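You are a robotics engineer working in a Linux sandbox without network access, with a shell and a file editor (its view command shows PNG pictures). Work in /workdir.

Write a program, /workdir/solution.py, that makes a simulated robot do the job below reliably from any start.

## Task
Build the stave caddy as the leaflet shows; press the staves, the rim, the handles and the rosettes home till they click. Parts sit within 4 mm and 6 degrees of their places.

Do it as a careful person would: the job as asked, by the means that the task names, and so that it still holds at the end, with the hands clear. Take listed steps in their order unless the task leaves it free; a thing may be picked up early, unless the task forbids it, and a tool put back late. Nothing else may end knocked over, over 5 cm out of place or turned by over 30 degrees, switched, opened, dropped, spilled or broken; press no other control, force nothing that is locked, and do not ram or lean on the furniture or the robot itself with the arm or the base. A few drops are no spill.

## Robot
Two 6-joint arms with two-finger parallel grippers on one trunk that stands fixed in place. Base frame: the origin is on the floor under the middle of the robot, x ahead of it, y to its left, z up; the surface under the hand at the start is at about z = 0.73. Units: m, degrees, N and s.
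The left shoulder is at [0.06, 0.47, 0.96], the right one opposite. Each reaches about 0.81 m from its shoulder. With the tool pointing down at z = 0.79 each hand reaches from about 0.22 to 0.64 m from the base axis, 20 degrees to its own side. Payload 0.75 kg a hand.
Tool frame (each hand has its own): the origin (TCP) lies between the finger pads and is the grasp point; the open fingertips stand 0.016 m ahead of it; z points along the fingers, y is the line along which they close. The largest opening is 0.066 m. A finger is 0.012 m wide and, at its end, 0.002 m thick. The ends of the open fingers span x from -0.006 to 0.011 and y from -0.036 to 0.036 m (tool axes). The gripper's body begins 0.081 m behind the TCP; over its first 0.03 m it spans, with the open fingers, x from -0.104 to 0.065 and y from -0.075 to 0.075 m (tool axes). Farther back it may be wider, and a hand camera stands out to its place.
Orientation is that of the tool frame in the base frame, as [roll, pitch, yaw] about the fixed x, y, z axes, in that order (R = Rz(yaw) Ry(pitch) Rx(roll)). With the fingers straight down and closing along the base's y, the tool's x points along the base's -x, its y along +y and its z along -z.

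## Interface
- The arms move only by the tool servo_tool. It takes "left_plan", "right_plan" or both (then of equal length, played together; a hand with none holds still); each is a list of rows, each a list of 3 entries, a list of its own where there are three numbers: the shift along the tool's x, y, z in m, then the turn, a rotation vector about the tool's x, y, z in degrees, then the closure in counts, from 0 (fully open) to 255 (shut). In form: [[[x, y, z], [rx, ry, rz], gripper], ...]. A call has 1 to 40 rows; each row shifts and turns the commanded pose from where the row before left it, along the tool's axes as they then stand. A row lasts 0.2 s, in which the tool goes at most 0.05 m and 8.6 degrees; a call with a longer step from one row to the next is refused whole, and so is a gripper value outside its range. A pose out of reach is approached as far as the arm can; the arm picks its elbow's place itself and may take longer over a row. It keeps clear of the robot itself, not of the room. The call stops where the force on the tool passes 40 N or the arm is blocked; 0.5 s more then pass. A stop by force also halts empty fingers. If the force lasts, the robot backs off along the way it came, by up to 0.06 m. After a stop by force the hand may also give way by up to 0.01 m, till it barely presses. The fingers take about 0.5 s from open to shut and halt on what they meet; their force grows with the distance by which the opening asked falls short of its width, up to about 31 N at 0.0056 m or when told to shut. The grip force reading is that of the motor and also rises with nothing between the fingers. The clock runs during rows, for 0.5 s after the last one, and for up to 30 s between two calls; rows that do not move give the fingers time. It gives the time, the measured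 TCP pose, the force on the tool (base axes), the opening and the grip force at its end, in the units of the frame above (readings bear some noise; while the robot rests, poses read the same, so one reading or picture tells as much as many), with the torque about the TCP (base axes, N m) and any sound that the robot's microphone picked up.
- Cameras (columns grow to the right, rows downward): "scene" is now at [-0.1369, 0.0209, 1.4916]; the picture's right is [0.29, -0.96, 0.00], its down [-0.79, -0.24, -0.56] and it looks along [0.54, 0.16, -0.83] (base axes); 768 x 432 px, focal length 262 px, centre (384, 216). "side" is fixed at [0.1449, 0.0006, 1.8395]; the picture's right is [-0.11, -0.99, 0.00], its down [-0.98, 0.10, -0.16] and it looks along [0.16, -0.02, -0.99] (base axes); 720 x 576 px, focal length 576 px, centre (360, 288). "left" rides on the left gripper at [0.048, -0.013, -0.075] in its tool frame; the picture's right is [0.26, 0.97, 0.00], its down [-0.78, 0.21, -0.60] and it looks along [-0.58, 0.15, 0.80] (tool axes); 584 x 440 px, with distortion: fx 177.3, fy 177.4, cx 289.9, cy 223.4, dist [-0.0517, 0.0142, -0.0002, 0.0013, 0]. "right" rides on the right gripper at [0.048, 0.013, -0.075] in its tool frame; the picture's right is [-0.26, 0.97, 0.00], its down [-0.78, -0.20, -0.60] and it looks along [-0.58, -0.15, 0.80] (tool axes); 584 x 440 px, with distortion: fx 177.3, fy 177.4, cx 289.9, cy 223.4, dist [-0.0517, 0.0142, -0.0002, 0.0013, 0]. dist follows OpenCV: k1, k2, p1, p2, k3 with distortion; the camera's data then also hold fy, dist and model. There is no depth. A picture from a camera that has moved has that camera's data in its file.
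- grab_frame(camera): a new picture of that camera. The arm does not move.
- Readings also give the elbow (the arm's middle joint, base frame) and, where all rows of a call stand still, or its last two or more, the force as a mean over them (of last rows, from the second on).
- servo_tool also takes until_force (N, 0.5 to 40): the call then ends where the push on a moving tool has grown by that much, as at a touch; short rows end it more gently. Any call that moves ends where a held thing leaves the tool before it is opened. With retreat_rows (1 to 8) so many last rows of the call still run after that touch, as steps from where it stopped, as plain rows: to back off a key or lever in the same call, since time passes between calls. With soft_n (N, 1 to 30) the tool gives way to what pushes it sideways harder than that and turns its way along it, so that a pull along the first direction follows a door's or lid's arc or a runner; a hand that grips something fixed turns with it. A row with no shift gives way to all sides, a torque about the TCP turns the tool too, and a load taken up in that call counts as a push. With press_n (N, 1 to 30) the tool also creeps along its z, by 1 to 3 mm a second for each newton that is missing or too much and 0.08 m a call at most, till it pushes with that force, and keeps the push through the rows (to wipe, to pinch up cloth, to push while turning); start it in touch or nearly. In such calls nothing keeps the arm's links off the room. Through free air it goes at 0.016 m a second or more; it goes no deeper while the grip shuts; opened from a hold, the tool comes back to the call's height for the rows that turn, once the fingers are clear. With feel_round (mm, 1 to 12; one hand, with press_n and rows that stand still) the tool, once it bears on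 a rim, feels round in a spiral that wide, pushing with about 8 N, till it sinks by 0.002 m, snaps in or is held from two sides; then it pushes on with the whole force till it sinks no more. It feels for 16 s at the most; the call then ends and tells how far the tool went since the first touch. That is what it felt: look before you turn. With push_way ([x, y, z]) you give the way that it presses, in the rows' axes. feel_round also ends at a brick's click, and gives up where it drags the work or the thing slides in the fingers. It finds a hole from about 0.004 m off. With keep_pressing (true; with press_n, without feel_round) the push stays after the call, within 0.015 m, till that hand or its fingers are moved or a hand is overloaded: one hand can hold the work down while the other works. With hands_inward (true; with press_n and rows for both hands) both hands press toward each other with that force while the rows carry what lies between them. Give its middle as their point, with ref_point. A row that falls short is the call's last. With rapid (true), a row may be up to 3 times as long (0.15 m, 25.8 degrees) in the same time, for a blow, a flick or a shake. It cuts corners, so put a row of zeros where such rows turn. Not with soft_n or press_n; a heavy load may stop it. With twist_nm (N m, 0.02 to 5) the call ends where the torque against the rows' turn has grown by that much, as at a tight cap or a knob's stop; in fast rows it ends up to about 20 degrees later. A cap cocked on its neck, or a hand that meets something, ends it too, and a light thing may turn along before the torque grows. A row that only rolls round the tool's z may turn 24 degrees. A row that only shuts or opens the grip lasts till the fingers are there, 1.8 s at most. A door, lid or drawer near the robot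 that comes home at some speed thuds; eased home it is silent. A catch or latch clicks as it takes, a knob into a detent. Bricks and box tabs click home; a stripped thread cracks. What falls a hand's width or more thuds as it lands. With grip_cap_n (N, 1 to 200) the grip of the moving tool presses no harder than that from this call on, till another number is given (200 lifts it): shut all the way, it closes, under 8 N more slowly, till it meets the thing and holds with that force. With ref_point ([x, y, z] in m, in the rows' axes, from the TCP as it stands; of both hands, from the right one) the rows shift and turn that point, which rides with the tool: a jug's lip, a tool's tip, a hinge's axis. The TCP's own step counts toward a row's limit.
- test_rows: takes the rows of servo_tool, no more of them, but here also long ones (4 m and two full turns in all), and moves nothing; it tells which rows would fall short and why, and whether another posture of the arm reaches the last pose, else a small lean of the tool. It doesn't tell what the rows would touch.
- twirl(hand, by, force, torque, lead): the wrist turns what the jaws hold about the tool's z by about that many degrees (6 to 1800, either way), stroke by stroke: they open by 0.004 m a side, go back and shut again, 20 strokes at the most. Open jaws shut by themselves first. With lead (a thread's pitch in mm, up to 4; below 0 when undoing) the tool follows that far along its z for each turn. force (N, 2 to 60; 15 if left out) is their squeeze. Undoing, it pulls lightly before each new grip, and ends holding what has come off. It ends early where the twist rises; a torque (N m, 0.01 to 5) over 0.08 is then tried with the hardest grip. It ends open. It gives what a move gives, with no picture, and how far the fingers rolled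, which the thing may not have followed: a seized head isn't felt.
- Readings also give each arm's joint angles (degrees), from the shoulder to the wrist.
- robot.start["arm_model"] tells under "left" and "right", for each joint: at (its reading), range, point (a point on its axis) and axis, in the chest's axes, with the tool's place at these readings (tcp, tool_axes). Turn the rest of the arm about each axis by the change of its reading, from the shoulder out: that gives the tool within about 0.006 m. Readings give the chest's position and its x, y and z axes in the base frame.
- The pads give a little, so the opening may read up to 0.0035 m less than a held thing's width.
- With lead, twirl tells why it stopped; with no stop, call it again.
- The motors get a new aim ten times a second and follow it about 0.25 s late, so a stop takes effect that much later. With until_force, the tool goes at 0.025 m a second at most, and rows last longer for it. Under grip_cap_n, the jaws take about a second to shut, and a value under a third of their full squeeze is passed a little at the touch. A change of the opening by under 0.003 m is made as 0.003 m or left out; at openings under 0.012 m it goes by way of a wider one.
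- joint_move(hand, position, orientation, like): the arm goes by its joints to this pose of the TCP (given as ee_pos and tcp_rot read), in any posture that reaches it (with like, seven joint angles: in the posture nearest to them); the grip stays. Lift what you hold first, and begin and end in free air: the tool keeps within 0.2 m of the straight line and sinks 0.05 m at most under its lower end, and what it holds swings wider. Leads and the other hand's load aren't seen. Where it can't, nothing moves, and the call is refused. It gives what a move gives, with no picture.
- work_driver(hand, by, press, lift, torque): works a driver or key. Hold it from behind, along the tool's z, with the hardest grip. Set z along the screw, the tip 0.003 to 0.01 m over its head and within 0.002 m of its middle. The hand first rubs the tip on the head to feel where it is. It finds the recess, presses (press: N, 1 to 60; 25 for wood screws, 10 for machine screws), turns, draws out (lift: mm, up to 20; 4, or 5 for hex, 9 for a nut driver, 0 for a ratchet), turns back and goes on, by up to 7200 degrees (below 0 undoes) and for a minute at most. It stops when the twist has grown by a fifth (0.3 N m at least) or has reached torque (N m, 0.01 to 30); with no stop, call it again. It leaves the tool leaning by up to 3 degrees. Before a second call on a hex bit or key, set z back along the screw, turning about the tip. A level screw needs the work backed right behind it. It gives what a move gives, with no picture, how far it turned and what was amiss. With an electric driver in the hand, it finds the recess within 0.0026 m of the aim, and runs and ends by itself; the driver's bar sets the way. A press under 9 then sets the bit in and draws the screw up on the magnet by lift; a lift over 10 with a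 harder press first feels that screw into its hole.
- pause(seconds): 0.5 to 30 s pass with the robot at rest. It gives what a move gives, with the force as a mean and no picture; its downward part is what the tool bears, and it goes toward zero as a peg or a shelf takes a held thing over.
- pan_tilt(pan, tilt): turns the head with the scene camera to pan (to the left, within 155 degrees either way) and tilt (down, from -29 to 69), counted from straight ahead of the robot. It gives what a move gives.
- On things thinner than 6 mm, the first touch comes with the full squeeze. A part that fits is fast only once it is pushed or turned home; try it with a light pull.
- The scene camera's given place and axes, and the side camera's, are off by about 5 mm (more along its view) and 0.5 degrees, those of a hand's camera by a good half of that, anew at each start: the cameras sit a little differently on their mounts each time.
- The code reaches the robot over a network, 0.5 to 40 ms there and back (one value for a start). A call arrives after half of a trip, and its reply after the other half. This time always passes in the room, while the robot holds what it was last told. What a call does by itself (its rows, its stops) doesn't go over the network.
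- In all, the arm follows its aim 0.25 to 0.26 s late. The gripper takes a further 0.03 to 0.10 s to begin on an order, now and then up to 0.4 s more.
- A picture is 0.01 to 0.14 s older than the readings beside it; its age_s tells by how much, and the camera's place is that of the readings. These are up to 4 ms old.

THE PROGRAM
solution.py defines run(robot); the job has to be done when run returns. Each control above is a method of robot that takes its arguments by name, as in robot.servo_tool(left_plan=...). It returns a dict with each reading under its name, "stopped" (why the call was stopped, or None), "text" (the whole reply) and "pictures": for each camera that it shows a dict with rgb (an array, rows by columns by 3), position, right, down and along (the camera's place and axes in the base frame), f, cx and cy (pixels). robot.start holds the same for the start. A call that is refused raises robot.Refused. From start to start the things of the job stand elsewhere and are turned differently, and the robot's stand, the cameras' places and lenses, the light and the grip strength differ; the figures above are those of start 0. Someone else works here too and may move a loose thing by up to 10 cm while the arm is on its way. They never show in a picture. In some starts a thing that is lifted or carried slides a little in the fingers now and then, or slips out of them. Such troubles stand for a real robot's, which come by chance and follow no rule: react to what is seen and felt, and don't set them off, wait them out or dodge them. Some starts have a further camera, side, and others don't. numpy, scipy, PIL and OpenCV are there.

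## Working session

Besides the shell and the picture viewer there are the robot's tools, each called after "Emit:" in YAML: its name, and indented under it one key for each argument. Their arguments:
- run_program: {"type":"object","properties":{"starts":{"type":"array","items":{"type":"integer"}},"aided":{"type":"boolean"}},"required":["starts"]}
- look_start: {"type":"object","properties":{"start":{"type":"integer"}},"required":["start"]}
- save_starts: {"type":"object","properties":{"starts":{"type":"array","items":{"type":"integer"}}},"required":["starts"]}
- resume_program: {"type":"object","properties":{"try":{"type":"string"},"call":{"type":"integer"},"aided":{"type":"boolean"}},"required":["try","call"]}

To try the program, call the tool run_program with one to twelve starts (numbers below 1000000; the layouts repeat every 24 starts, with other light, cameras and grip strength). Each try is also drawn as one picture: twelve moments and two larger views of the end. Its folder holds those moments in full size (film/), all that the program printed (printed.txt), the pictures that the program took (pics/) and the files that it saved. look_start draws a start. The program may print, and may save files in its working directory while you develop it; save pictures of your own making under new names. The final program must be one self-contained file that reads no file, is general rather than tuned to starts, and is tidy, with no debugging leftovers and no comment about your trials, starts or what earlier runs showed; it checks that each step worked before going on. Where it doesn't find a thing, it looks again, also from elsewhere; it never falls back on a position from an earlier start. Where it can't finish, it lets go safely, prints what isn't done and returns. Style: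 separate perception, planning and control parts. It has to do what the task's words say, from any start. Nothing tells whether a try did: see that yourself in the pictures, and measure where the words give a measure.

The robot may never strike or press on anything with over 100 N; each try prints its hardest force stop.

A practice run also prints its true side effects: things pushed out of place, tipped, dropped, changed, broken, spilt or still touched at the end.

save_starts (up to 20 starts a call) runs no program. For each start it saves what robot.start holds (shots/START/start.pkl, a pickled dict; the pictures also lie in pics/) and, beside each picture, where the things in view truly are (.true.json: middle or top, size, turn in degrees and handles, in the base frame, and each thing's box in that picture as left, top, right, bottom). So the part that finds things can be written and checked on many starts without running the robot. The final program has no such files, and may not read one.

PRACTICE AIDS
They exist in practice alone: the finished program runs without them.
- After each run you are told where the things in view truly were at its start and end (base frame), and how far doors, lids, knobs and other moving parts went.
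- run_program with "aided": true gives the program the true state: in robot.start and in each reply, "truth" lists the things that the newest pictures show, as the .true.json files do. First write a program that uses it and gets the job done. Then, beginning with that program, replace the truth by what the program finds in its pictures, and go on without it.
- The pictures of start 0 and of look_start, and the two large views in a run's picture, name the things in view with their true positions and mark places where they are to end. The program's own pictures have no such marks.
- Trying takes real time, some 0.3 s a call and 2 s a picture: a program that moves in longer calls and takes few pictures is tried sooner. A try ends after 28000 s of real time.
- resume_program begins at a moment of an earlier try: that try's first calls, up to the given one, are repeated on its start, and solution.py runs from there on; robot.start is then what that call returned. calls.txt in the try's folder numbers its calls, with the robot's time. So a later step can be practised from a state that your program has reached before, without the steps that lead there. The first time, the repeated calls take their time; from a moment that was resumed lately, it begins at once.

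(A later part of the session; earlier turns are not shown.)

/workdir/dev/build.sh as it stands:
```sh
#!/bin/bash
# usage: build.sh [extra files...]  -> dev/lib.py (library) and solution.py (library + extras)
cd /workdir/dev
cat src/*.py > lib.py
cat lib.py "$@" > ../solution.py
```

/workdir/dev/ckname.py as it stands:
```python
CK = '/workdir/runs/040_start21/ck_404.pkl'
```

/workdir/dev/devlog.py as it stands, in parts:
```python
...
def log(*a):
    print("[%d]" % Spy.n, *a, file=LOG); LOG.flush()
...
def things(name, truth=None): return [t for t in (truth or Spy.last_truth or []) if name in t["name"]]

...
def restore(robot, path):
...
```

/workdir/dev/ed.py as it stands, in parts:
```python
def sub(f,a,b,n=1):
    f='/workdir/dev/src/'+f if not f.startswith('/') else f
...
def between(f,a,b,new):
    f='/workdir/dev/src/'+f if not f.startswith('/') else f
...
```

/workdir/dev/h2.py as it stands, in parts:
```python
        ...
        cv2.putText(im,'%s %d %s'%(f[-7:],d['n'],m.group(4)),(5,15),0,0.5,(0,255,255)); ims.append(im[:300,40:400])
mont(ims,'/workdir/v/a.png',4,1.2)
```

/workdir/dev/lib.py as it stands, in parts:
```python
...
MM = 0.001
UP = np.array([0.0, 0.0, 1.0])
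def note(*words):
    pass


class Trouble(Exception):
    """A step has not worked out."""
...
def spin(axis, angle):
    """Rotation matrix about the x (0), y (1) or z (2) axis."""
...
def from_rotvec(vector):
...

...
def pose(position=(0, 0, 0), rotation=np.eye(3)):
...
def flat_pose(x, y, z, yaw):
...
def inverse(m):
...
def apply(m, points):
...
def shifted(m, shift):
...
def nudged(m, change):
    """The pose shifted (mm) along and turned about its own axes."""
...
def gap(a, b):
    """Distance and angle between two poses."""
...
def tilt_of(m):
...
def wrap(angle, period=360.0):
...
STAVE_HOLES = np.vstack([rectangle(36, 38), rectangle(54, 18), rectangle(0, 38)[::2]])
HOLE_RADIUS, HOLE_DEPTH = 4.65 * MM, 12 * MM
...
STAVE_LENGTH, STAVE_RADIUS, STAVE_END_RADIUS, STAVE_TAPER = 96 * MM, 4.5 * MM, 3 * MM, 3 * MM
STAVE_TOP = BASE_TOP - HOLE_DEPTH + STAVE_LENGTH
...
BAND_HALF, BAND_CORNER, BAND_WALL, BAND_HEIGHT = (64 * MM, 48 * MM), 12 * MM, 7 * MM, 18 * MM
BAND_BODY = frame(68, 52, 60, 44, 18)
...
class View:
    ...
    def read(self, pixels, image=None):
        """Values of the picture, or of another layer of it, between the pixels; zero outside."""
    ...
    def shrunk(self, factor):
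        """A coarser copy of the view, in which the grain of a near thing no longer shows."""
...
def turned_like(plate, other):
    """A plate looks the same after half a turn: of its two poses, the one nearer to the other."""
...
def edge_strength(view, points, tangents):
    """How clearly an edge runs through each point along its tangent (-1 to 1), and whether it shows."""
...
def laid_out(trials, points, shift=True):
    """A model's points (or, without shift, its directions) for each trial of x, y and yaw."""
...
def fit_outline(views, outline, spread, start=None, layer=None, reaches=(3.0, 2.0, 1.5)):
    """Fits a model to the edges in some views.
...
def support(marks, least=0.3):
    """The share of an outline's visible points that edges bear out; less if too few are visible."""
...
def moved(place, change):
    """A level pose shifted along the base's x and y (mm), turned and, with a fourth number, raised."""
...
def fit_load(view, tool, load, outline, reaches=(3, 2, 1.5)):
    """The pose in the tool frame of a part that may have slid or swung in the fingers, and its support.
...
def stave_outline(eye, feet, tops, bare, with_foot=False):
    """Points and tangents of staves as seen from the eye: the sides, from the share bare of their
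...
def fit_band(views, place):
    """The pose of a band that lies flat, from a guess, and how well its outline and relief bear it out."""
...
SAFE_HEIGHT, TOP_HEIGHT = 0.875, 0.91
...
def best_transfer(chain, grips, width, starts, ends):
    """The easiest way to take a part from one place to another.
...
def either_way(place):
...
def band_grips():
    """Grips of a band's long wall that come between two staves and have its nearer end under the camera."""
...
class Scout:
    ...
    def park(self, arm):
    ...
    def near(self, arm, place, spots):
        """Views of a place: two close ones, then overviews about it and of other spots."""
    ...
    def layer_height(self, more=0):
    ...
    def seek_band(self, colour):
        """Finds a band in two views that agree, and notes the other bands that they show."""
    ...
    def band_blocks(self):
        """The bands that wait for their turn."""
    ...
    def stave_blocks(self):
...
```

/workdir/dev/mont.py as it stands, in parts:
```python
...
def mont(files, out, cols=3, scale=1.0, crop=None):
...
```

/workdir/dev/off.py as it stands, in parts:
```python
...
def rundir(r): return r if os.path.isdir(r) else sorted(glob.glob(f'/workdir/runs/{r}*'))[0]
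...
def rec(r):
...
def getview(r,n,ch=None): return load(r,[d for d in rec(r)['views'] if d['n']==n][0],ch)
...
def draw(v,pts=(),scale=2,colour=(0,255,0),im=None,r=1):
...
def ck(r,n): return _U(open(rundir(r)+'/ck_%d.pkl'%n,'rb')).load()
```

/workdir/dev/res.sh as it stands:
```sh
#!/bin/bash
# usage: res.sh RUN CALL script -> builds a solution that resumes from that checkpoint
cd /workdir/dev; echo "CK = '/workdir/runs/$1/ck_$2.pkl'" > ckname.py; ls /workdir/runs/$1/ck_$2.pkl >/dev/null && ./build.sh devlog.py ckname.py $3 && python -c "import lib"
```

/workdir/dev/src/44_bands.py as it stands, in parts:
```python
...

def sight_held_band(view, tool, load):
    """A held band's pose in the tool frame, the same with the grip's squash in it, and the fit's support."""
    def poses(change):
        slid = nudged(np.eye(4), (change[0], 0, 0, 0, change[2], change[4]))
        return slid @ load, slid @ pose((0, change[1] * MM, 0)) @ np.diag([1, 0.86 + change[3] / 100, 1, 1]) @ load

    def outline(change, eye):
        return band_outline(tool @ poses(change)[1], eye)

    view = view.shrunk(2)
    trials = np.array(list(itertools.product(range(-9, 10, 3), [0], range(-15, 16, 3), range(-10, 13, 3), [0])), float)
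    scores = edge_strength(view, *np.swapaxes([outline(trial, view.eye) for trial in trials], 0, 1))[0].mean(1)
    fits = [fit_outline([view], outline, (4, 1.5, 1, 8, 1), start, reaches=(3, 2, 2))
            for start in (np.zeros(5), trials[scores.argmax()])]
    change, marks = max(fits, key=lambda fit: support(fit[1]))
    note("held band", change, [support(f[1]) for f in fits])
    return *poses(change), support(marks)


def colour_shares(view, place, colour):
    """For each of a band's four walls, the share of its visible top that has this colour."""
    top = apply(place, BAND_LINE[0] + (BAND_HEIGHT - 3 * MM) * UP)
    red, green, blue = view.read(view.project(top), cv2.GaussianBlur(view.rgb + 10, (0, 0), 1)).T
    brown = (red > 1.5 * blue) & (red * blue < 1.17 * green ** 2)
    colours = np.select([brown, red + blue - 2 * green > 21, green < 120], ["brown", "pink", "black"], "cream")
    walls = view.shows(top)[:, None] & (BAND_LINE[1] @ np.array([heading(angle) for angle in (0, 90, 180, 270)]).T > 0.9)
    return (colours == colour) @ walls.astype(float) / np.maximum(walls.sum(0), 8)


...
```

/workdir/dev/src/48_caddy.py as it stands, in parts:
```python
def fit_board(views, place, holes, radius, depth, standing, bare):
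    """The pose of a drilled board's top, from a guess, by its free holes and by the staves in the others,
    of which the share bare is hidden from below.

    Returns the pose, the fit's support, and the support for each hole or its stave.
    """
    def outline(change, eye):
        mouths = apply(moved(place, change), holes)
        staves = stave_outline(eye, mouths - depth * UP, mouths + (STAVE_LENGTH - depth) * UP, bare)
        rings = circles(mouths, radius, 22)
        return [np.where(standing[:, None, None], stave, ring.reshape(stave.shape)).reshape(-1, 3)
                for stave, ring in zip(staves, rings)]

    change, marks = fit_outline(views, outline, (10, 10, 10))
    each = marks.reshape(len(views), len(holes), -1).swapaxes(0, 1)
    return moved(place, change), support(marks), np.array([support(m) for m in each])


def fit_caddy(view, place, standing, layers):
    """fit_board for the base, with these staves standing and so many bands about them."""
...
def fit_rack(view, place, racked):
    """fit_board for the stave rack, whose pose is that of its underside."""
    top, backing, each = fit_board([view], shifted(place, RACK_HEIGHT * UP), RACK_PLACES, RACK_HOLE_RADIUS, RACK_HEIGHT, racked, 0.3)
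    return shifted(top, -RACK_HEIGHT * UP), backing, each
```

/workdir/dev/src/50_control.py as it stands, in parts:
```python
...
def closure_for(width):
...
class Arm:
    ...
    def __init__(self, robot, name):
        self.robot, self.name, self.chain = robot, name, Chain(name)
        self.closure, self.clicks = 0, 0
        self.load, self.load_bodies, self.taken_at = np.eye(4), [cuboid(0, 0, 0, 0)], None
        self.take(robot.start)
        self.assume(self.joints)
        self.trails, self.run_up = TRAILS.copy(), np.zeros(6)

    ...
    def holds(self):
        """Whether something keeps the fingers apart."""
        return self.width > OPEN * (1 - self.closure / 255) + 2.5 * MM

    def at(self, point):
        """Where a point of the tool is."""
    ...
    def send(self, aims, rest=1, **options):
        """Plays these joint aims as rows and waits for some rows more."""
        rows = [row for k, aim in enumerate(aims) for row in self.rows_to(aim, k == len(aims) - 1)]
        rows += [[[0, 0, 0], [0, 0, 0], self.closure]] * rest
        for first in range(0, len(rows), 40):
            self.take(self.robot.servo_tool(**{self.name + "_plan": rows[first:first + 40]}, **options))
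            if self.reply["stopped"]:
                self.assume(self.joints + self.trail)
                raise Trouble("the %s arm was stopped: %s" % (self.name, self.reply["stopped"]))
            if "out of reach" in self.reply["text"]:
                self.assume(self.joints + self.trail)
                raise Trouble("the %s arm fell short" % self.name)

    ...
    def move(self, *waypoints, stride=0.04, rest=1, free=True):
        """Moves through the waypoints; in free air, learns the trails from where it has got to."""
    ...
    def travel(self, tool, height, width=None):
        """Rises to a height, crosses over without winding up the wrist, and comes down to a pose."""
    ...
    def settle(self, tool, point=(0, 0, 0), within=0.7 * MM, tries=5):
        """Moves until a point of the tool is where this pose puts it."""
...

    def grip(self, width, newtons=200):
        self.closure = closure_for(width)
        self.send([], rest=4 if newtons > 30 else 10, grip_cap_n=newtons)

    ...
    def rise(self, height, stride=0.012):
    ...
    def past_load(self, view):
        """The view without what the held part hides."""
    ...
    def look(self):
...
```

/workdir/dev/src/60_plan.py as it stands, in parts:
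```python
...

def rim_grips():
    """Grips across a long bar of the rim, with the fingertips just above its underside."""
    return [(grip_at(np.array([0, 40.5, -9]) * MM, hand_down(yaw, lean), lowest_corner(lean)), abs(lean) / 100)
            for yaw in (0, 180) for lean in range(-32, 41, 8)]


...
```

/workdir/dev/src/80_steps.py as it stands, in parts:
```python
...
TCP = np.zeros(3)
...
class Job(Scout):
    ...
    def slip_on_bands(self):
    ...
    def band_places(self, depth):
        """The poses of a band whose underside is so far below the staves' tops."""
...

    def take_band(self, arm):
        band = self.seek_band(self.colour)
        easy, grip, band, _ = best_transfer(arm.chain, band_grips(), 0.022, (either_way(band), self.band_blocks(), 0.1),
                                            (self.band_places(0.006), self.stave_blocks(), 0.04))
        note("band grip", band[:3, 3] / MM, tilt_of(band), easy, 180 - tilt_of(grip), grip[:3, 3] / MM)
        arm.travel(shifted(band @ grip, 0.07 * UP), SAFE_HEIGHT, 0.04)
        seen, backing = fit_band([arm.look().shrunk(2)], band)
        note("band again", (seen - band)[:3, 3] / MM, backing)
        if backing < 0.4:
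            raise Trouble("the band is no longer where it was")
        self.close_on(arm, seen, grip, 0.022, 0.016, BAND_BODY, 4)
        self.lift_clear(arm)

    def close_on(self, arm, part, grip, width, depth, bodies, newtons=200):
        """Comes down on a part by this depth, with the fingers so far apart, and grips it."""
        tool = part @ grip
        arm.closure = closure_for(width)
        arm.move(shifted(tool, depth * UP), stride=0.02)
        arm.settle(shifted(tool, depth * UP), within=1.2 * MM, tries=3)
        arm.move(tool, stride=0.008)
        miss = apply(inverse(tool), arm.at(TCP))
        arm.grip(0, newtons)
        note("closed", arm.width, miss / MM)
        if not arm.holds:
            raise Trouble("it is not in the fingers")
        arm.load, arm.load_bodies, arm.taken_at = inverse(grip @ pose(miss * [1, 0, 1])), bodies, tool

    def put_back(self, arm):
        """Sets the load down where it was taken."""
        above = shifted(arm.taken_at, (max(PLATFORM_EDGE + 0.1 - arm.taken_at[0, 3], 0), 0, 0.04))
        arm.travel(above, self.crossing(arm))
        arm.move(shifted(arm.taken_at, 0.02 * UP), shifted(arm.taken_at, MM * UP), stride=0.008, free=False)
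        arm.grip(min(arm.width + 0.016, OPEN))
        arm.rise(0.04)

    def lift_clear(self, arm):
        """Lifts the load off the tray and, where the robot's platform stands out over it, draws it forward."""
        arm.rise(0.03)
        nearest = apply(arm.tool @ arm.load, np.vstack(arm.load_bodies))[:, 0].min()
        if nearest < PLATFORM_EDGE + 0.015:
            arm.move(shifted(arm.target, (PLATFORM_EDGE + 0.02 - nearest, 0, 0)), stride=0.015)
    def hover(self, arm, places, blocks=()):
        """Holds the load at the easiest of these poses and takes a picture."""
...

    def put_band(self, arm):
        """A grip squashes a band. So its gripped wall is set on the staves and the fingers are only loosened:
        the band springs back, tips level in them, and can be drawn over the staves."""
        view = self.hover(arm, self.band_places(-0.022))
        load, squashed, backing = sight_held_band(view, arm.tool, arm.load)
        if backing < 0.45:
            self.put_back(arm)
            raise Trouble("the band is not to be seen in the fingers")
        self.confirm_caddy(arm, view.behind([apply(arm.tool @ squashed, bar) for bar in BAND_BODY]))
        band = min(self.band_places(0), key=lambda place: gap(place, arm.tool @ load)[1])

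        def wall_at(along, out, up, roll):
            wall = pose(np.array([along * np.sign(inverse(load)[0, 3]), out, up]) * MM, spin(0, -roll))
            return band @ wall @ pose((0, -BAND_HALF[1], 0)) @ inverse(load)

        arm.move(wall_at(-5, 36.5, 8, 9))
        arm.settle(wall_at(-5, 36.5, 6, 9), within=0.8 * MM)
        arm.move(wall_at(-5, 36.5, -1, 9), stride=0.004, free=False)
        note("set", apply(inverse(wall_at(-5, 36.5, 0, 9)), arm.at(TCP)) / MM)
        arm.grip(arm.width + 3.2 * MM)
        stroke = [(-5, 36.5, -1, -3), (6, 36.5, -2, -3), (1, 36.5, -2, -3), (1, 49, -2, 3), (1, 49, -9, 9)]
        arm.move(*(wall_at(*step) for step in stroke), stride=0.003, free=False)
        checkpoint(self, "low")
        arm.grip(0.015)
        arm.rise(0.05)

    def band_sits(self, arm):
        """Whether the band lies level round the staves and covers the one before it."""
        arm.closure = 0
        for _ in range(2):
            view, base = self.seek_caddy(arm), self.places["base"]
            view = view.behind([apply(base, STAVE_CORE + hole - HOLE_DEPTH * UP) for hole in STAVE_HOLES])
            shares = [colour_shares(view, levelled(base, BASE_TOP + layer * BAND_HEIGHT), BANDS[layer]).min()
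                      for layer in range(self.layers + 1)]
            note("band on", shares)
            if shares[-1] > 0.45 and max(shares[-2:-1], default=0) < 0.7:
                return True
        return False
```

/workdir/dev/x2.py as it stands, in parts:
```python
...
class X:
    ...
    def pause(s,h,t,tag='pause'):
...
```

```bash
cd /workdir/dev; cat ckname.py; grep -n "checkpoint" ../runs/043_start2/log.txt | tail -3; grep -n "checkpoint" ../runs/043_start7/log.txt | tail -4;  cat > e22.py <<'E'
def show(job, arm, tag, near):
    v = arm.look()
    on = [t for t in things("band") if np.linalg.norm(t["centre"][:2] - near[:2]) < 0.06]
    if on:
        t = max(on, key=lambda t: t["centre"][2])
        log(tag, "in tool", apply(inverse(arm.tool), t["centre"]) / MM, "centre", t["centre"], "yaw", t["yaw"], "tilt", t["tilt"], "w", arm.width, arm.reply["left_finger_force"])
    else: log(tag, "none")
@guarded
def run(robot):
    job = restore(robot, CK)
    arm = job.left; job.colour = "black"
    job.park(job.right)
    for closure, roll in ((228, 9), (229, 9), (226, 12), (228, 15)):
        band = job.seek_band("black")
        easy, grip, band, _ = best_transfer(arm.chain, band_grips(), 0.022, (either_way(band), job.band_blocks(), 0.1),
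                                            (job.band_places(0.006), job.stave_blocks(), 0.04))
        log("TRY", closure, roll, "lean", 180 - tilt_of(grip))
        arm.travel(shifted(band @ grip, 0.07 * UP), SAFE_HEIGHT, 0.04)
        band, backing = fit_band([arm.look().shrunk(2)], band)
        tool = band @ grip
        arm.closure = closure_for(0.022)
        arm.move(shifted(tool, 0.016 * UP), stride=0.02)
        arm.settle(shifted(tool, 0.016 * UP), within=1.2 * MM, tries=3)
        arm.move(tool, stride=0.008)
        arm.closure = closure; arm.send([], rest=5, grip_cap_n=200)
        mid = band[:3, 3]
        show(job, arm, "closed", mid)
        def rolled(a): return band @ pose((0, 0.048, 0.011), spin(0, -a)) @ pose((0, -0.048, -0.011)) @ grip
        try:
            arm.move(rolled(roll / 2), rolled(roll), stride=0.003, free=False); show(job, arm, "rolled", mid)
            arm.rise(0.04); show(job, arm, "risen", mid)
            arm.move(shifted(rolled(4), 0.05 * UP)); show(job, arm, "level", mid)
            robot.pause(seconds=10); show(job, arm, "waited", mid)
            up = shifted(rolled(4), 0.13 * UP)
            arm.move(up, shifted(up, (0, -0.1, 0)) @ flat_pose(0, 0, 0, 30), up, shifted(rolled(4), 0.05 * UP)); show(job, arm, "carried", mid)
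            arm.move(shifted(rolled(4), 0.002 * UP), stride=0.01, free=False)
        except Trouble as t: log("TROUBLE", t)
        arm.grip(0.03); arm.rise(0.05)
E
./res.sh 043_start7 $(ls ../runs/043_start7/ | grep ck_ | sed 's/ck_//;s/.pkl//' | sort -n | sed -n '12p') e22.py; cat ckname.py; ls ../runs/043_start7/ | grep ck_ | sed 's/ck_//;s/.pkl//' | sort -n | tr '\n' ' '
```

```text
CK = '/workdir/runs/040_start21/ck_404.pkl'
129:[396] checkpoint stave
141:[422] checkpoint hung
156:    if not good and len(on) > self.layers: checkpoint(self, "hung"); raise RuntimeError("hung")
128:[385] checkpoint stave
138:[413] checkpoint band
150:[444] checkpoint hung
165:    if not good and len(on) > self.layers: checkpoint(self, "hung"); raise RuntimeError("hung")
CK = '/workdir/runs/043_start7/ck_385.pkl'
65 92 115 140 167 202 227 251 292 316 361 385 413 444 
```

```bash
cd /workdir/dev; ./res.sh 040_start21 404 e22.py
```

```text
(no output)
```

Emit:
resume_program:
  try: "040_start21"
  call: 404
  aided: true

```text
start 21: the program ran to its end; ended at 889 s after 103 calls; force stops 0; side effects: none; picture: runs/044_start21/film.png
truly, at the start (base frame, m): drilled caddy base middle [0.544, -0.046, 0.739], turned -64.0 degrees; lining pad middle [0.399, -0.43, 0.745], turned 2.0 degrees; plaited band middle [0.569, 0.152, 0.747], turned 76.0 degrees; plaited band middle [0.404, 0.354, 0.747], turned -89.0 degrees; plaited band middle [0.592, 0.326, 0.747], turned -154.0 degrees; plaited band middle [0.389, 0.193, 0.747], turned -12.0 degrees; wooden stave middle [0.585, -0.236, 0.786], turned -93.0 degrees; wooden stave middle [0.583, -0.285, 0.786], turned -93.0 degrees; wooden stave middle [0.58, -0.335, 0.786], turned -93.0 degrees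; wooden stave middle [0.578, -0.385, 0.786], turned -93.0 degrees; wooden stave middle [0.576, -0.435, 0.786], turned -93.0 degrees; wooden stave middle [0.63, -0.238, 0.786], turned -93.0 degrees; wooden stave middle [0.628, -0.288, 0.786], turned -93.0 degrees; wooden stave middle [0.625, -0.338, 0.786], turned -93.0 degrees; wooden stave middle [0.623, -0.387, 0.786], turned -93.0 degrees; wooden stave middle [0.621, -0.437, 0.786], turned -93.0 degrees
truly, at the end (base frame, m): drilled caddy base middle [0.355, -0.011, 0.739], turned -7.0 degrees; lining pad middle [0.354, -0.011, 0.755], turned -7.0 degrees; plaited band middle [0.572, 0.154, 0.747], turned 77.0 degrees; plaited band middle [0.404, 0.354, 0.747], turned -89.0 degrees; plaited band middle [0.592, 0.326, 0.747], turned -154.0 degrees; plaited band middle [0.389, 0.193, 0.747], turned -12.0 degrees; wooden stave middle [0.395, 0.023, 0.784], turned -46.0 degrees; wooden stave middle [0.411, 0.001, 0.784], turned -24.0 degrees; wooden stave middle [0.359, 0.027, 0.784], turned -46.0 degrees; wooden stave middle [0.324, 0.031, 0.784], turned -41.0 degrees; wooden stave middle [0.407, -0.035, 0.784], turned -56.0 degrees; wooden stave middle [0.303, 0.014, 0.784], turned -38.0 degrees; wooden stave middle [0.386, -0.053, 0.784], turned -51.0 degrees; wooden stave middle [0.351, -0.048, 0.784], turned -47.0 degrees; wooden stave middle [0.299, -0.022, 0.784], turned -42.0 degrees; wooden stave middle [0.315, -0.044, 0.784], turned -34.0 degrees
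```

```bash
cd /workdir/runs; cut -c1-200 044*/log.txt | tail -50
```

```text
[415] TRY 228 9 lean 0.0
[421] closed in tool [-13.38  41.14  10.74] centre [0.567, 0.153, 0.747] yaw 76.0 tilt 0 w 0.0067 2.3
[423] rolled in tool [-13.7   41.26   9.26] centre [0.569, 0.152, 0.758] yaw 76.0 tilt 9 w 0.0067 1.9
[425] risen in tool [-13.57  41.73   9.19] centre [0.568, 0.152, 0.796] yaw 76.0 tilt 9 w 0.0067 1.9
[427] level in tool [-13.43  41.52   9.76] centre [0.567, 0.152, 0.8] yaw 76.0 tilt 4 w 0.0065 2.3
[429] waited in tool [-12.21  42.16  10.81] centre [0.568, 0.153, 0.799] yaw 76.0 tilt 4 w 0.0065 2.3
[431] carried in tool [-13.32  42.2   10.23] centre [0.572, 0.154, 0.802] yaw 77.0 tilt 4 w 0.0065 2.5
[438] TRY 229 9 lean 0.0
[445] closed in tool [-13.24  41.6   11.92] centre [0.57, 0.152, 0.747] yaw 76.0 tilt 0 w 0.0049 19.2
[447] rolled in tool [-12.98  42.15  10.61] centre [0.57, 0.153, 0.756] yaw 76.0 tilt 9 w 0.0049 19.4
[449] risen in tool [-12.42  42.16  11.37] centre [0.569, 0.153, 0.794] yaw 76.0 tilt 9 w 0.0049 20.0
[451] level in tool [-12.85  42.17  11.46] centre [0.569, 0.153, 0.799] yaw 76.0 tilt 4 w 0.0049 19.5
[453] waited in tool [-12.61  43.14  11.53] centre [0.57, 0.153, 0.799] yaw 76.0 tilt 4 w 0.0049 19.5
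[455] carried in tool [-12.75  41.48  12.12] centre [0.572, 0.154, 0.8] yaw 76.0 tilt 4 w 0.0049 18.9
[462] TRY 226 12 lean 0.0
[468] closed in tool [-12.65  41.46  10.33] centre [0.57, 0.154, 0.747] yaw 77.0 tilt 0 w 0.0078 0.0
[470] rolled in tool [-13.28  41.63   9.61] centre [0.571, 0.153, 0.76] yaw 77.0 tilt 9 w 0.0078 0.3
[472] risen in tool [-13.15  42.12  10.  ] centre [0.57, 0.152, 0.798] yaw 77.0 tilt 8 w 0.0078 0.3
[474] level in tool [-13.09  42.09  11.27] centre [0.571, 0.153, 0.8] yaw 77.0 tilt 0 w 0.0078 0.8
[476] waited in tool [-11.88  42.82  11.33] centre [0.572, 0.154, 0.8] yaw 77.0 tilt 1 w 0.0078 0.8
[478] carried in tool [-13.02  42.17  12.03] centre [0.573, 0.155, 0.799] yaw 77.0 tilt 1 w 0.0078 0.6
[485] TRY 228 15 lean 0.0
[494] closed in tool [-12.12  41.32  12.73] centre [0.571, 0.155, 0.747] yaw 77.0 tilt 0 w 0.0078 0.4
[496] rolled in tool [-12.46  42.05   6.09] centre [0.57, 0.156, 0.765] yaw 77.0 tilt 16 w 0.0049 17.2
[498] risen in tool [-12.58  41.2    6.64] centre [0.568, 0.156, 0.804] yaw 77.0 tilt 16 w 0.0049 17.4
[500] level in tool [-12.56  41.52   7.93] centre [0.569, 0.156, 0.804] yaw 77.0 tilt 4 w 0.0049 17.1
[502] waited in tool [-12.11  43.46   8.07] centre [0.571, 0.156, 0.804] yaw 77.0 tilt 4 w 0.0049 17.1
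[504] carried in tool [-12.26  41.86   8.73] centre [0.573, 0.158, 0.806] yaw 78.0 tilt 4 w 0.0049 16.9
```

```bash
cd /workdir/dev; grep -v ">>" ../runs/043_start22/log.txt | sed -n '/band grip/,$p' | cut -c1-210 | head -60; grep -n -B4 "no longer" ../runs/043_start12/log.txt | cut -c1-210
```

```text
[469] band grip [509.2  145.81 738.  ] 0.0 0.931 0.0 [18.  48.  21.1]
[471] band again [-1.03  0.94  0.  ] 0.603
[477] closed 0.007 [ 0.43  0.85 -2.45]
[479] TROUBLE the left arm was stopped: stopped in row 8 (left hand): the held thing left the tool; the commanded pose is now the measured one
[482] checkpoint trouble
[484] caddy [ 0.69 -0.72  0.  ] 0.141 [0.72 0.72] [0.94 0.7  0.72 0.66 0.81 0.58 0.72 0.69 0.67 0.69]
[484] band on [0.]
[486] caddy [0.16 2.15 0.  ] 0.062 [0.76] [0.92 0.82 0.62 0.84 0.65 0.75 0.81 0.68 0.76 0.72]
[486] band on [0.]
[486] TRUTH False False []
[490] band grip [513.3  144.08 738.  ] 0.0 0.931 0.0 [18.  48.  21.1]
[492] band again [-2.37  0.77  0.  ] 0.613
[498] closed 0.006 [ 0.45 -0.36 -2.56]
[501] held band [-0.24  0.31 -0.52  3.29  0.28] [0.62 0.64]
[501] caddy [-0.57  1.36  0.  ] -2.1 [0.23] [0.3  0.3  0.   0.24 0.17 0.   0.   0.11 0.   0.25]
[503] caddy [-0.78  2.69  0.  ] -0.168 [0.73] [0.09 0.9  0.67 0.   0.   0.69 0.74 0.   0.7  0.86]
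[503] TROUBLE the base is no longer where it was
[505] checkpoint trouble
[507] held band [-0.08 -0.49 -0.05  3.76  0.85] [0.62 0.66]
[507] caddy [-0.6   0.36  0.  ] -1.292 [0.33] [0.33 0.45 0.   0.32 0.21 0.   0.   0.1  0.   0.56]
[509] caddy [-0.65  1.44  0.  ] -0.083 [0.59 0.57] [0.63 0.73 0.55 0.63 0.24 0.42 0.52 0.46 0.73 0.84]
[509] TROUBLE the base is no longer where it was
[511] checkpoint trouble
[513] held band [-0.22  0.55 -0.2   2.77  0.59] [0.69 0.7 ]
[513] caddy [ 0.18 -0.18  0.  ] 0.38 [0.3] [0.3  0.   0.   0.38 0.25 0.   0.   0.17 0.   0.35]
[515] caddy [-0.65 -3.13  0.  ] -0.899 [0.36] [0.   0.61 0.   0.   0.   0.7  0.   0.15 0.15 0.  ]
[517] caddy [ 0.2  -0.99  0.  ] 0.284 [0.75] [0.   0.81 0.67 0.   0.   0.67 0.75 0.   0.79 0.3 ]
[517] TROUBLE the base is no longer where it was
[519] checkpoint trouble
[521] checkpoint trouble
[529] checkpoint trouble
157-[455] closed 0.006 [-1.3   0.24  0.63]
158-[458] held band [-0.77  2.35 -0.07 -2.16  1.21] [0.56 0.79]
159-[458] caddy [-4.33  3.53  0.  ] 1.227 [0.33 0.47] [0.27 1.   0.   0.6  0.15 0.45 0.   0.01 0.24 1.  ]
160-[460] caddy [-2.03  2.18  0.  ] 1.118 [0.61 0.51] [0.04 0.   0.   0.76 0.28 0.   0.   0.74 0.   0.86]
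161:[460] TROUBLE the base is no longer where it was
```

```bash
cd /workdir/dev; cat > h3.py <<'E'
from off import *
ims=[]
for r,k,ns in (('043_start22',482,(501,507,513)),('043_start12',None,(458,)),('043_start7',385,(402,)),('043_start2',396,(409,))):
    ks=sorted(int(f[3:-4]) for f in os.listdir(rundir(r)) if f.startswith('ck_'))
    for n in ns:
        n=min((d['n'] for d in rec(r)['views']),key=lambda m:abs(m-n))
        j=ck(r,max(x for x in ks if x<n)); v=getview(r,n); B=j.places['base']
        m=apply(B,STAVE_HOLES); P=stave_outline(v.eye,m-HOLE_DEPTH*UP,m+(STAVE_LENGTH-HOLE_DEPTH)*UP,0.3)[0]
        im=draw(v,P,1.5)[:500]; cv2.putText(im,'%s %d'%(r,n),(5,15),0,0.5,(0,255,255)); ims.append(im[:,50:700])
mont(ims,'/workdir/v/a.png',3,0.9)
E
python h3.py
```

```text
(no output)
```

View /workdir/v/a.png

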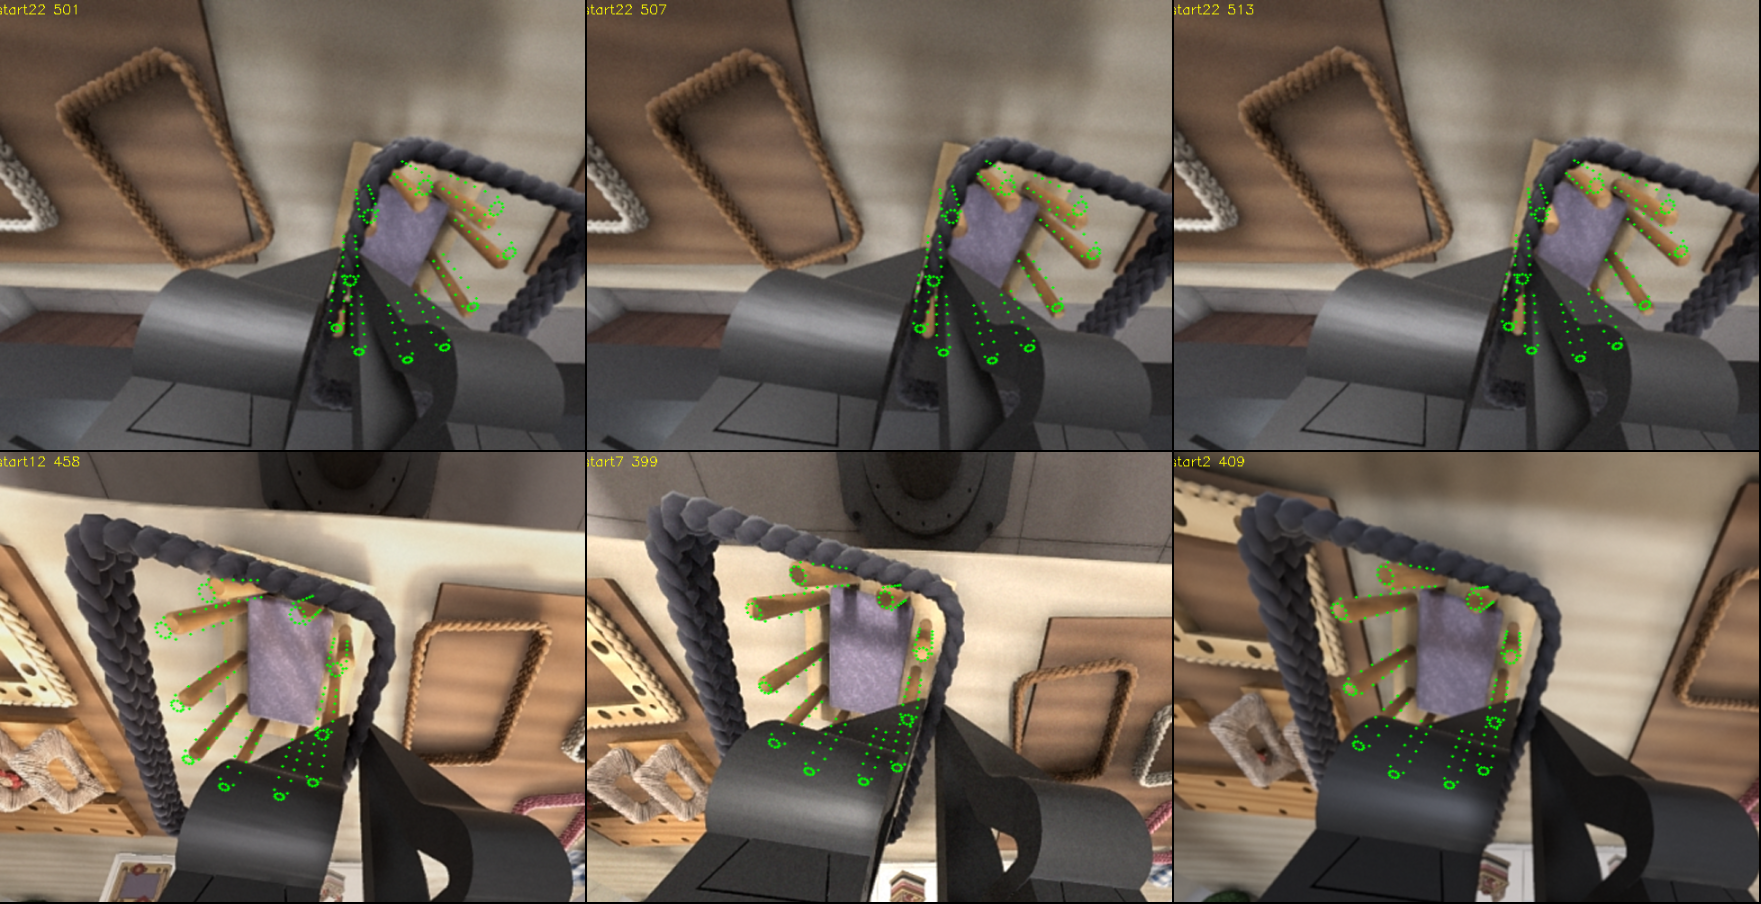

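```bash
cd /workdir/dev; cat ed.py; python - <<'E'
from ed import *
between('48_caddy.py','    change, marks = fit_outline(views, outline, (10, 10, 10))','    each = marks','''    points, tangents = outline(np.zeros(3), views[0].eye)
    trials = np.array(list(itertools.product(np.arange(-9, 9.1, 1.5), np.arange(-9, 9.1, 1.5), (-2, 0, 2))))
    placed = laid_out(trials * [MM, MM, 1] + [*place[:2, 3], 0], points - place[:3, 3] * [1, 1, 0])
    starts = [np.zeros(3), trials[edge_strength(views[0], placed, tangents)[0].mean(1).argmax()]]
    change, marks = max((fit_outline(views, outline, (10, 10, 10), start) for start in starts), key=lambda fit: support(fit[1]))
''')
E
cat src/48_caddy.py | sed -n 1,30p
```

```text
def sub(f,a,b,n=1):
    f='/workdir/dev/src/'+f if not f.startswith('/') else f
    s=open(f).read(); assert a in s,(f,a); open(f,'w').write(s.replace(a,b,n))
def between(f,a,b,new):
    f='/workdir/dev/src/'+f if not f.startswith('/') else f
    s=open(f).read(); i=s.index(a); j=s.index(b,i+1) if b else len(s); open(f,'w').write(s[:i]+new+s[j:])


def fit_board(views, place, holes, radius, depth, standing, bare):
    """The pose of a drilled board's top, from a guess, by its free holes and by the staves in the others,
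    of which the share bare is hidden from below.

    Returns the pose, the fit's support, and the support for each hole or its stave.
    """
    def outline(change, eye):
        mouths = apply(moved(place, change), holes)
        staves = stave_outline(eye, mouths - depth * UP, mouths + (STAVE_LENGTH - depth) * UP, bare)
        rings = circles(mouths, radius, 22)
        return [np.where(standing[:, None, None], stave, ring.reshape(stave.shape)).reshape(-1, 3)
                for stave, ring in zip(staves, rings)]

    points, tangents = outline(np.zeros(3), views[0].eye)
    trials = np.array(list(itertools.product(np.arange(-9, 9.1, 1.5), np.arange(-9, 9.1, 1.5), (-2, 0, 2))))
    placed = laid_out(trials * [MM, MM, 1] + [*place[:2, 3], 0], points - place[:3, 3] * [1, 1, 0])
    starts = [np.zeros(3), trials[edge_strength(views[0], placed, tangents)[0].mean(1).argmax()]]
    change, marks = max((fit_outline(views, outline, (10, 10, 10), start) for start in starts), key=lambda fit: support(fit[1]))
    each = marks.reshape(len(views), len(holes), -1).swapaxes(0, 1)
    return moved(place, change), support(marks), np.array([support(m) for m in each])


def fit_caddy(view, place, standing, layers):
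    """fit_board for the base, with these staves standing and so many bands about them."""
    bare = max(0.3, (HOLE_DEPTH + layers * BAND_HEIGHT + 2 * MM) / STAVE_LENGTH)
    if not standing.all():
        view = view.behind([apply(place, PAD_BODY)])
    return fit_board([view], place, STAVE_HOLES, HOLE_RADIUS, HOLE_DEPTH, standing, bare)
```

```bash
cd /workdir/dev; python - <<'E'
from ed import *
sub('48_caddy.py','def fit_board(views, place','def fit_board(view, place')
sub('48_caddy.py','outline(np.zeros(3), views[0].eye)','outline(np.zeros(3), view.eye)')
sub('48_caddy.py','edge_strength(views[0], placed','edge_strength(view, placed')
between('48_caddy.py','    change, marks = max((fit_outline','def fit_caddy','''    change, marks = max((fit_outline([view], outline, (10, 10, 10), start) for start in starts), key=lambda fit: support(fit[1]))
    return moved(place, change), support(marks), np.array([support(each) for each in marks.reshape(len(holes), -1)])


''')
sub('48_caddy.py','fit_board([view], place','fit_board(view, place')
sub('48_caddy.py','fit_board([view], shifted','fit_board(view, shifted')
between('44_bands.py','def sight_held_band','def colour_shares','')
sub('50_control.py','self.closure, self.clicks = 0, 0','self.closure, self.clicks, self.hooking = 0, 0, None')
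sub('50_control.py','''        """Whether something keeps the fingers apart."""
        return self.width >''','''        """Whether something keeps the fingers apart, or has been hooked between them at their present closure."""
        return self.closure == self.hooking or self.width >''')
sub('50_control.py','''            if self.reply["stopped"]:
''','''            if "left the tool" in str(self.reply["stopped"]):
                self.hooking = None
            if self.reply["stopped"]:
''')
sub('50_control.py','''    def grip(self, width, newtons=200):
        self.closure = closure_for(width)
        self.send([], rest=4 if newtons > 30 else 10, grip_cap_n=newtons)''','''    def grip(self, width):
        self.closure, self.hooking = closure_for(width), None
        self.send([], rest=4)''')
between('80_steps.py','    def take_band','    def put_back','''    def take_band(self, arm):
        """A grip would squash a band. So the fingers leave its wall some play, and roll until it hangs in them."""
        band = self.seek_band(self.colour)
        easy, grip, band, _ = best_transfer(arm.chain, band_grips(), 0.022, (either_way(band), self.band_blocks(), 0.1),
                                            (self.band_places(0.012), self.stave_blocks(), 0.05))
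        note("band grip", band[:3, 3] / MM, tilt_of(band), easy, 180 - tilt_of(grip), grip[:3, 3] / MM)
        arm.travel(shifted(band @ grip, 0.07 * UP), SAFE_HEIGHT, 0.04)
        seen, backing = fit_band([arm.look().shrunk(2)], band)
        note("band again", (seen - band)[:3, 3] / MM, backing)
        if backing < 0.4:
            raise Trouble("the band is no longer where it was")
        grip = self.reach_for(arm, seen, grip, 0.022, 0.016)
        arm.grip(BAND_WALL + MM)
        note("band play", arm.width)
        if arm.holds or arm.width < BAND_WALL:
            arm.grip(0.022)
            raise Trouble("the fingers have pinched the band")
        droop = np.degrees(np.arctan((arm.width - BAND_WALL) / (13 * MM)))
        arm.move(seen @ about_wall(droop + 5) @ grip, stride=0.003, free=False)
        arm.hooking, arm.load, arm.load_bodies = arm.closure, inverse(about_wall(droop) @ grip), BAND_BODY
        self.lift_clear(arm)

    def reach_for(self, arm, part, grip, width, depth):
        """Comes down on a part by this depth, with the fingers so far apart; returns the grip that it has got to."""
        tool = arm.taken_at = part @ grip
        arm.closure = closure_for(width)
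        arm.move(shifted(tool, depth * UP), stride=0.02)
        arm.settle(shifted(tool, depth * UP), within=1.2 * MM, tries=3)
        arm.move(tool, stride=0.008)
        note("reached", apply(inverse(tool), arm.at(TCP)) / MM)
        return grip @ pose(apply(inverse(tool), arm.at(TCP)) * [1, 0, 1])

    def close_on(self, arm, part, grip, width, depth, bodies):
        arm.load, arm.load_bodies = inverse(self.reach_for(arm, part, grip, width, depth)), bodies
        arm.grip(0)
        note("closed", arm.width)
        if not arm.holds:
            raise Trouble("it is not in the fingers")

''')
between('80_steps.py','    def put_band','    def band_sits','''    def put_band(self, arm):
        """Hooks the band's far corner over the staves, draws it back until the near one clears them, and lowers it."""
        view = self.hover(arm, self.band_places(-0.022))
        load, backing = fit_load(view.shrunk(2), arm.tool, arm.load, band_outline, (3, 2, 2))
        if backing < 0.45:
            self.put_back(arm)
            raise Trouble("the band is not to be seen in the fingers")
        arm.load = load
        self.confirm_caddy(arm, arm.past_load(view))
        band, hand = min(self.band_places(0), key=lambda place: gap(place, arm.tool @ load)[1]), inverse(load)
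        near = np.sign(hand[:3, 3]) * [1, 1, 0]

        def held_at(drawn, up, tilt):
            return band @ pose((drawn * near + up * UP) * MM, from_rotvec(tilt * np.cross(near, UP) * [1, 0.6, 0])) @ hand

        arm.move(held_at(-3, 16, 8))
        arm.settle(held_at(-3, 14, 8), load[:3, 3], within=0.8 * MM)
        checkpoint(self, "low")
        for stage in [held_at(-3, 0, 8)], [held_at(1.5, -1, 8)], [held_at(1, -6, 4), held_at(0, -13, 1)]:
            arm.move(*stage, stride=0.003, free=False)
            note("stage", apply(inverse(band), apply(arm.tool, load[:3, 3])) / MM * (near + UP))
            checkpoint(self, "low")
        arm.grip(0.03)
        arm.rise(0.05)

''')
sub('60_plan.py','def rim_grips():','''def about_wall(roll):
    """The turn about the gripped wall, in a band's frame, that raises the opposite wall."""
    pivot = np.array([0, BAND_HALF[1], 11 * MM])
    return pose(pivot, spin(0, -roll)) @ pose(-pivot)


def rim_grips():''')
E
grep -n "grip(.*,.*)" src/*.py | grep "arm.grip\|self.grip"; cat > e23.py <<'E'
ERR = [(0, 0, 0), (3, 3, 0), (-3, -3, 0), (3, -3, 2)]
_ck = checkpoint
def checkpoint(job, tag):
    if tag != "low": return _ck(job, tag)
    arm = job.left; arm.look()
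    on = [t for t in things("band") if np.linalg.norm(t["centre"][:2] - job.places["base"][:2, 3]) < 0.05]
    b = things("base")
    if on and b:
        t = max(on, key=lambda t: t["centre"][2]); b = b[0]
        B = turned_like(flat_pose(*b["centre"][:2], STAVE_TOP + 0.009, b["yaw"]), arm.tool @ arm.load)
        log("   true", apply(inverse(B), t["centre"]) / MM * (np.sign(inverse(arm.load)[:3, 3]) * [1, 1, 0] + UP), "yaw", wrap(t["yaw"] - b["yaw"], 180), "tilt", t["tilt"], "base", b["centre"][:2], "w", arm.width)
_cc = Job.confirm_caddy
def confirm_caddy(self, arm, view):
    _cc(self, arm, view); e = ERR[self.layers]; log("ERR", e)
    near = np.sign(inverse(arm.load)[:3, 3]); B = turned_like(self.places["base"], arm.tool @ arm.load)
    self.places["base"] = B @ flat_pose(e[0] * near[0] * MM, e[1] * near[1] * MM, 0, e[2])
Job.confirm_caddy = confirm_caddy
_sits = Job.band_sits
def band_sits(self, arm):
    r = _sits(self, arm)
    on = [t for t in things("band") if np.linalg.norm(t["centre"][:2] - self.places["base"][:2, 3]) < 0.04]
    good = len(on) == self.layers + 1 and all(t["tilt"] < 4 for t in on) and max(t["centre"][2] for t in on) < self.layer_height(1)
    log("TRUTH", r, good, [(t["centre"], t["yaw"], t["tilt"]) for t in on[-1:]] if not good else "")
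    if not good and len(on) > self.layers: checkpoint(self, "hung"); raise SystemError
    return r
Job.band_sits = band_sits
@guarded
def run(robot):
    job = restore(robot, CK)
    job.slip_on_bands()
E
./res.sh 040_start21 404 e23.py; python - <<'E'
from off import *
import time
for r,ns in (('043_start22',(501,507,513)),('043_start12',(458,)),('043_start7',(402,)),('043_start2',(409,))):
    ks=sorted(int(f[3:-4]) for f in os.listdir(rundir(r)) if f.startswith('ck_'))
    for n in ns:
        n=min((d['n'] for d in rec(r)['views']),key=lambda m:abs(m-n))
        j=ck(r,max(x for x in ks if x<n)); v=getview(r,n); B=j.places['base']; t=time.time()
        P,b,e=fit_caddy(v,B,j.standing,0); print(r,n,(P-B)[:3,3]/MM,b,e,time.time()-t)
print(from_rotvec(8*np.cross([1,1,0],UP)*[1,.6,0])@np.array([[64,0,0],[0,48,0]]).T)
E
```

```text
src/80_steps.py:32:            arm.grip(min(arm.width + 8 * MM, OPEN))
src/80_steps.py:314:        arm.grip(min(arm.width + 0.016, OPEN))
043_start22 501 [-6.89 -0.25  0.  ] 0.6077010357966188 [0.38 0.26 0.   0.72 0.8  0.   0.   0.62 0.25 0.83] 0.12215828895568848
043_start22 507 [-6.69 -4.08  0.  ] 0.6223187486664588 [0.55 0.12 0.   0.71 0.71 0.   0.   0.66 0.16 0.82] 0.09118437767028809
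043_start22 513 [-5.97 -5.41  0.  ] 0.6203320927980567 [0.42 0.28 0.   0.65 0.76 0.   0.   0.64 0.15 0.8 ] 0.09658002853393555
043_start12 458 [-2.28  3.63  0.  ] 0.6543806827429569 [0.55 0.89 0.   0.76 0.59 0.61 0.   0.6  0.57 0.88] 0.08939456939697266
043_start7 399 [-0.38 -0.5   0.  ] 0.8022027333577474 [0.82 0.3  0.   0.86 0.64 0.   0.   0.65 1.   1.  ] 0.09134030342102051
043_start2 409 [0.25 0.05 0.  ] 0.7281986105030981 [0.79 0.   0.   0.82 0.48 0.   0.   0.7  0.78 0.91] 0.0861356258392334
[[63.78 -0.28]
 [-0.37 47.53]
 [ 5.34  6.67]]
```

```bash
cd /workdir/dev; cat > h4.py <<'E'
from off import *
import re,sys
for f in sorted(glob.glob('/workdir/runs/%s_*'%sys.argv[1])):
    log=open(f+'/log.txt').read()
    ks=sorted(int(x[3:-4]) for x in os.listdir(f) if x.startswith('ck_'))
    for m in list(re.finditer(r'\[(\d+)\] held band',log))[:3]:
        n=int(m.group(1)); j=ck(f,max(x for x in ks if x<n)); v=getview(f,n)
        P,b,e=fit_caddy(v,j.places['base'],j.standing,j.layers)
        bare=max(0.3,(HOLE_DEPTH+j.layers*BAND_HEIGHT+2*MM)/STAVE_LENGTH)
        def outline(c,eye):
            T=nudged(shifted(P,0.084*UP),c); 
            return [a.reshape(-1,3) for a in stave_outline(eye,apply(T,STAVE_HOLES-STAVE_LENGTH*UP),apply(T,STAVE_HOLES),bare)]
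        c4,m4=fit_outline([v],outline,(10,10,5,.01,.01,10)); c6,m6=fit_outline([v],outline,(10,10,5,3,3,10))
        print(f[-2:],n,'d',((P-j.places['base'])[:2,3]/MM).round(1),'%.2f'%b,'| 4:',c4[[0,1,2,5]].round(1),'%.2f'%support(m4),'| 6:',c6.round(1),'%.2f'%support(m6))
E
python h4.py 043
```

```text
12 458 d [-2.3  3.6] 0.65 | 4: [-0.3  0.2 -1.7  0.1] 0.73 | 6: [-0.2 -0.1 -1.7  0.6 -0.1  0.2] 0.73
12 464 d [-0.2  1.9] 0.65 | 4: [-0.3  0.4 -1.8 -0. ] 0.78 | 6: [-0.3  0.  -1.7  0.7 -0.   0. ] 0.80
12 490 d [-1.7  3.7] 0.71 | 4: [-0.2  0.2 -1.4  0.1] 0.79 | 6: [-0.3  0.1 -1.6  0.2 -0.5  0.1] 0.79
16 519 d [ 0.3 -1.2] 0.80 | 4: [ 0.1 -0.2  0.7 -0. ] 0.84 | 6: [ 0.1 -0.2  0.8  0.   0.  -0. ] 0.84
16 550 d [-0.2 -0. ] 0.70 | 4: [ 0.2 -0.3  1.1  0. ] 0.75 | 6: [ 0.1 -0.3  1.3 -0.5 -0.5 -0. ] 0.77
16 575 d [-0.3 -0.3] 0.70 | 4: [ 0.2 -0.4  1.4  0.1] 0.78 | 6: [ 0.1 -0.2  1.2 -0.6 -0.5  0.1] 0.76
t2 409 d [0.3 0.1] 0.73 | 4: [-0.1  0.1 -0.4 -0. ] 0.73 | 6: [-0.1  0.3 -0.4 -0.4  0.1  0.1] 0.70
22 501 d [-6.9 -0.3] 0.61 | 4: [-0.5 -1.  -2.2 -0.1] 0.71 | 6: [-0.6 -0.9 -2.5  0.2 -0.6 -0. ] 0.73
22 507 d [-6.7 -4.1] 0.62 | 4: [-0.3 -0.7 -1.6 -0. ] 0.71 | 6: [-0.3 -0.3 -1.4  0.6 -0.7 -0.1] 0.68
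22 513 d [-6.  -5.4] 0.62 | 4: [-0.4 -0.9 -1.9 -0.1] 0.73 | 6: [-0.5 -0.8 -2.2 -0.1 -0.6 -0.2] 0.76
t3 397 d [ 0.4 -0.8] 0.65 | 4: [-0.2 -0.4 -1.   0.1] 0.66 | 6: [-0.2 -0.5 -1.1  0.   0.1  0.1] 0.67
t3 434 d [-0.   0.6] 0.66 | 4: [-0.  -0.   0.5 -0. ] 0.65 | 6: [-0.1  0.1  0.2 -0.3 -0.2  0. ] 0.68
t3 493 d [0.5 0.2] 0.71 | 4: [-0.   0.  -0.3 -0. ] 0.71 | 6: [-0.   0.2 -0.5 -0.7 -0.3 -0. ] 0.74
t4 467 d [-0.1 -0.3] 0.70 | 4: [ 0.1 -0.1 -0.2 -0. ] 0.71 | 6: [ 0.  -0.2 -0.2  0.3 -0.1 -0. ] 0.73
t7 399 d [-0.4 -0.5] 0.80 | 4: [ 0.   0.  -0.2  0. ] 0.83 | 6: [-0.   0.1 -0.3 -0.1 -0.1  0. ] 0.82
t7 428 d [-0.4  0.3] 0.81 | 4: [ 0.  -0.   0.1 -0. ] 0.79 | 6: [ 0.   0.   0.  -0.2 -0.3 -0. ] 0.80
```

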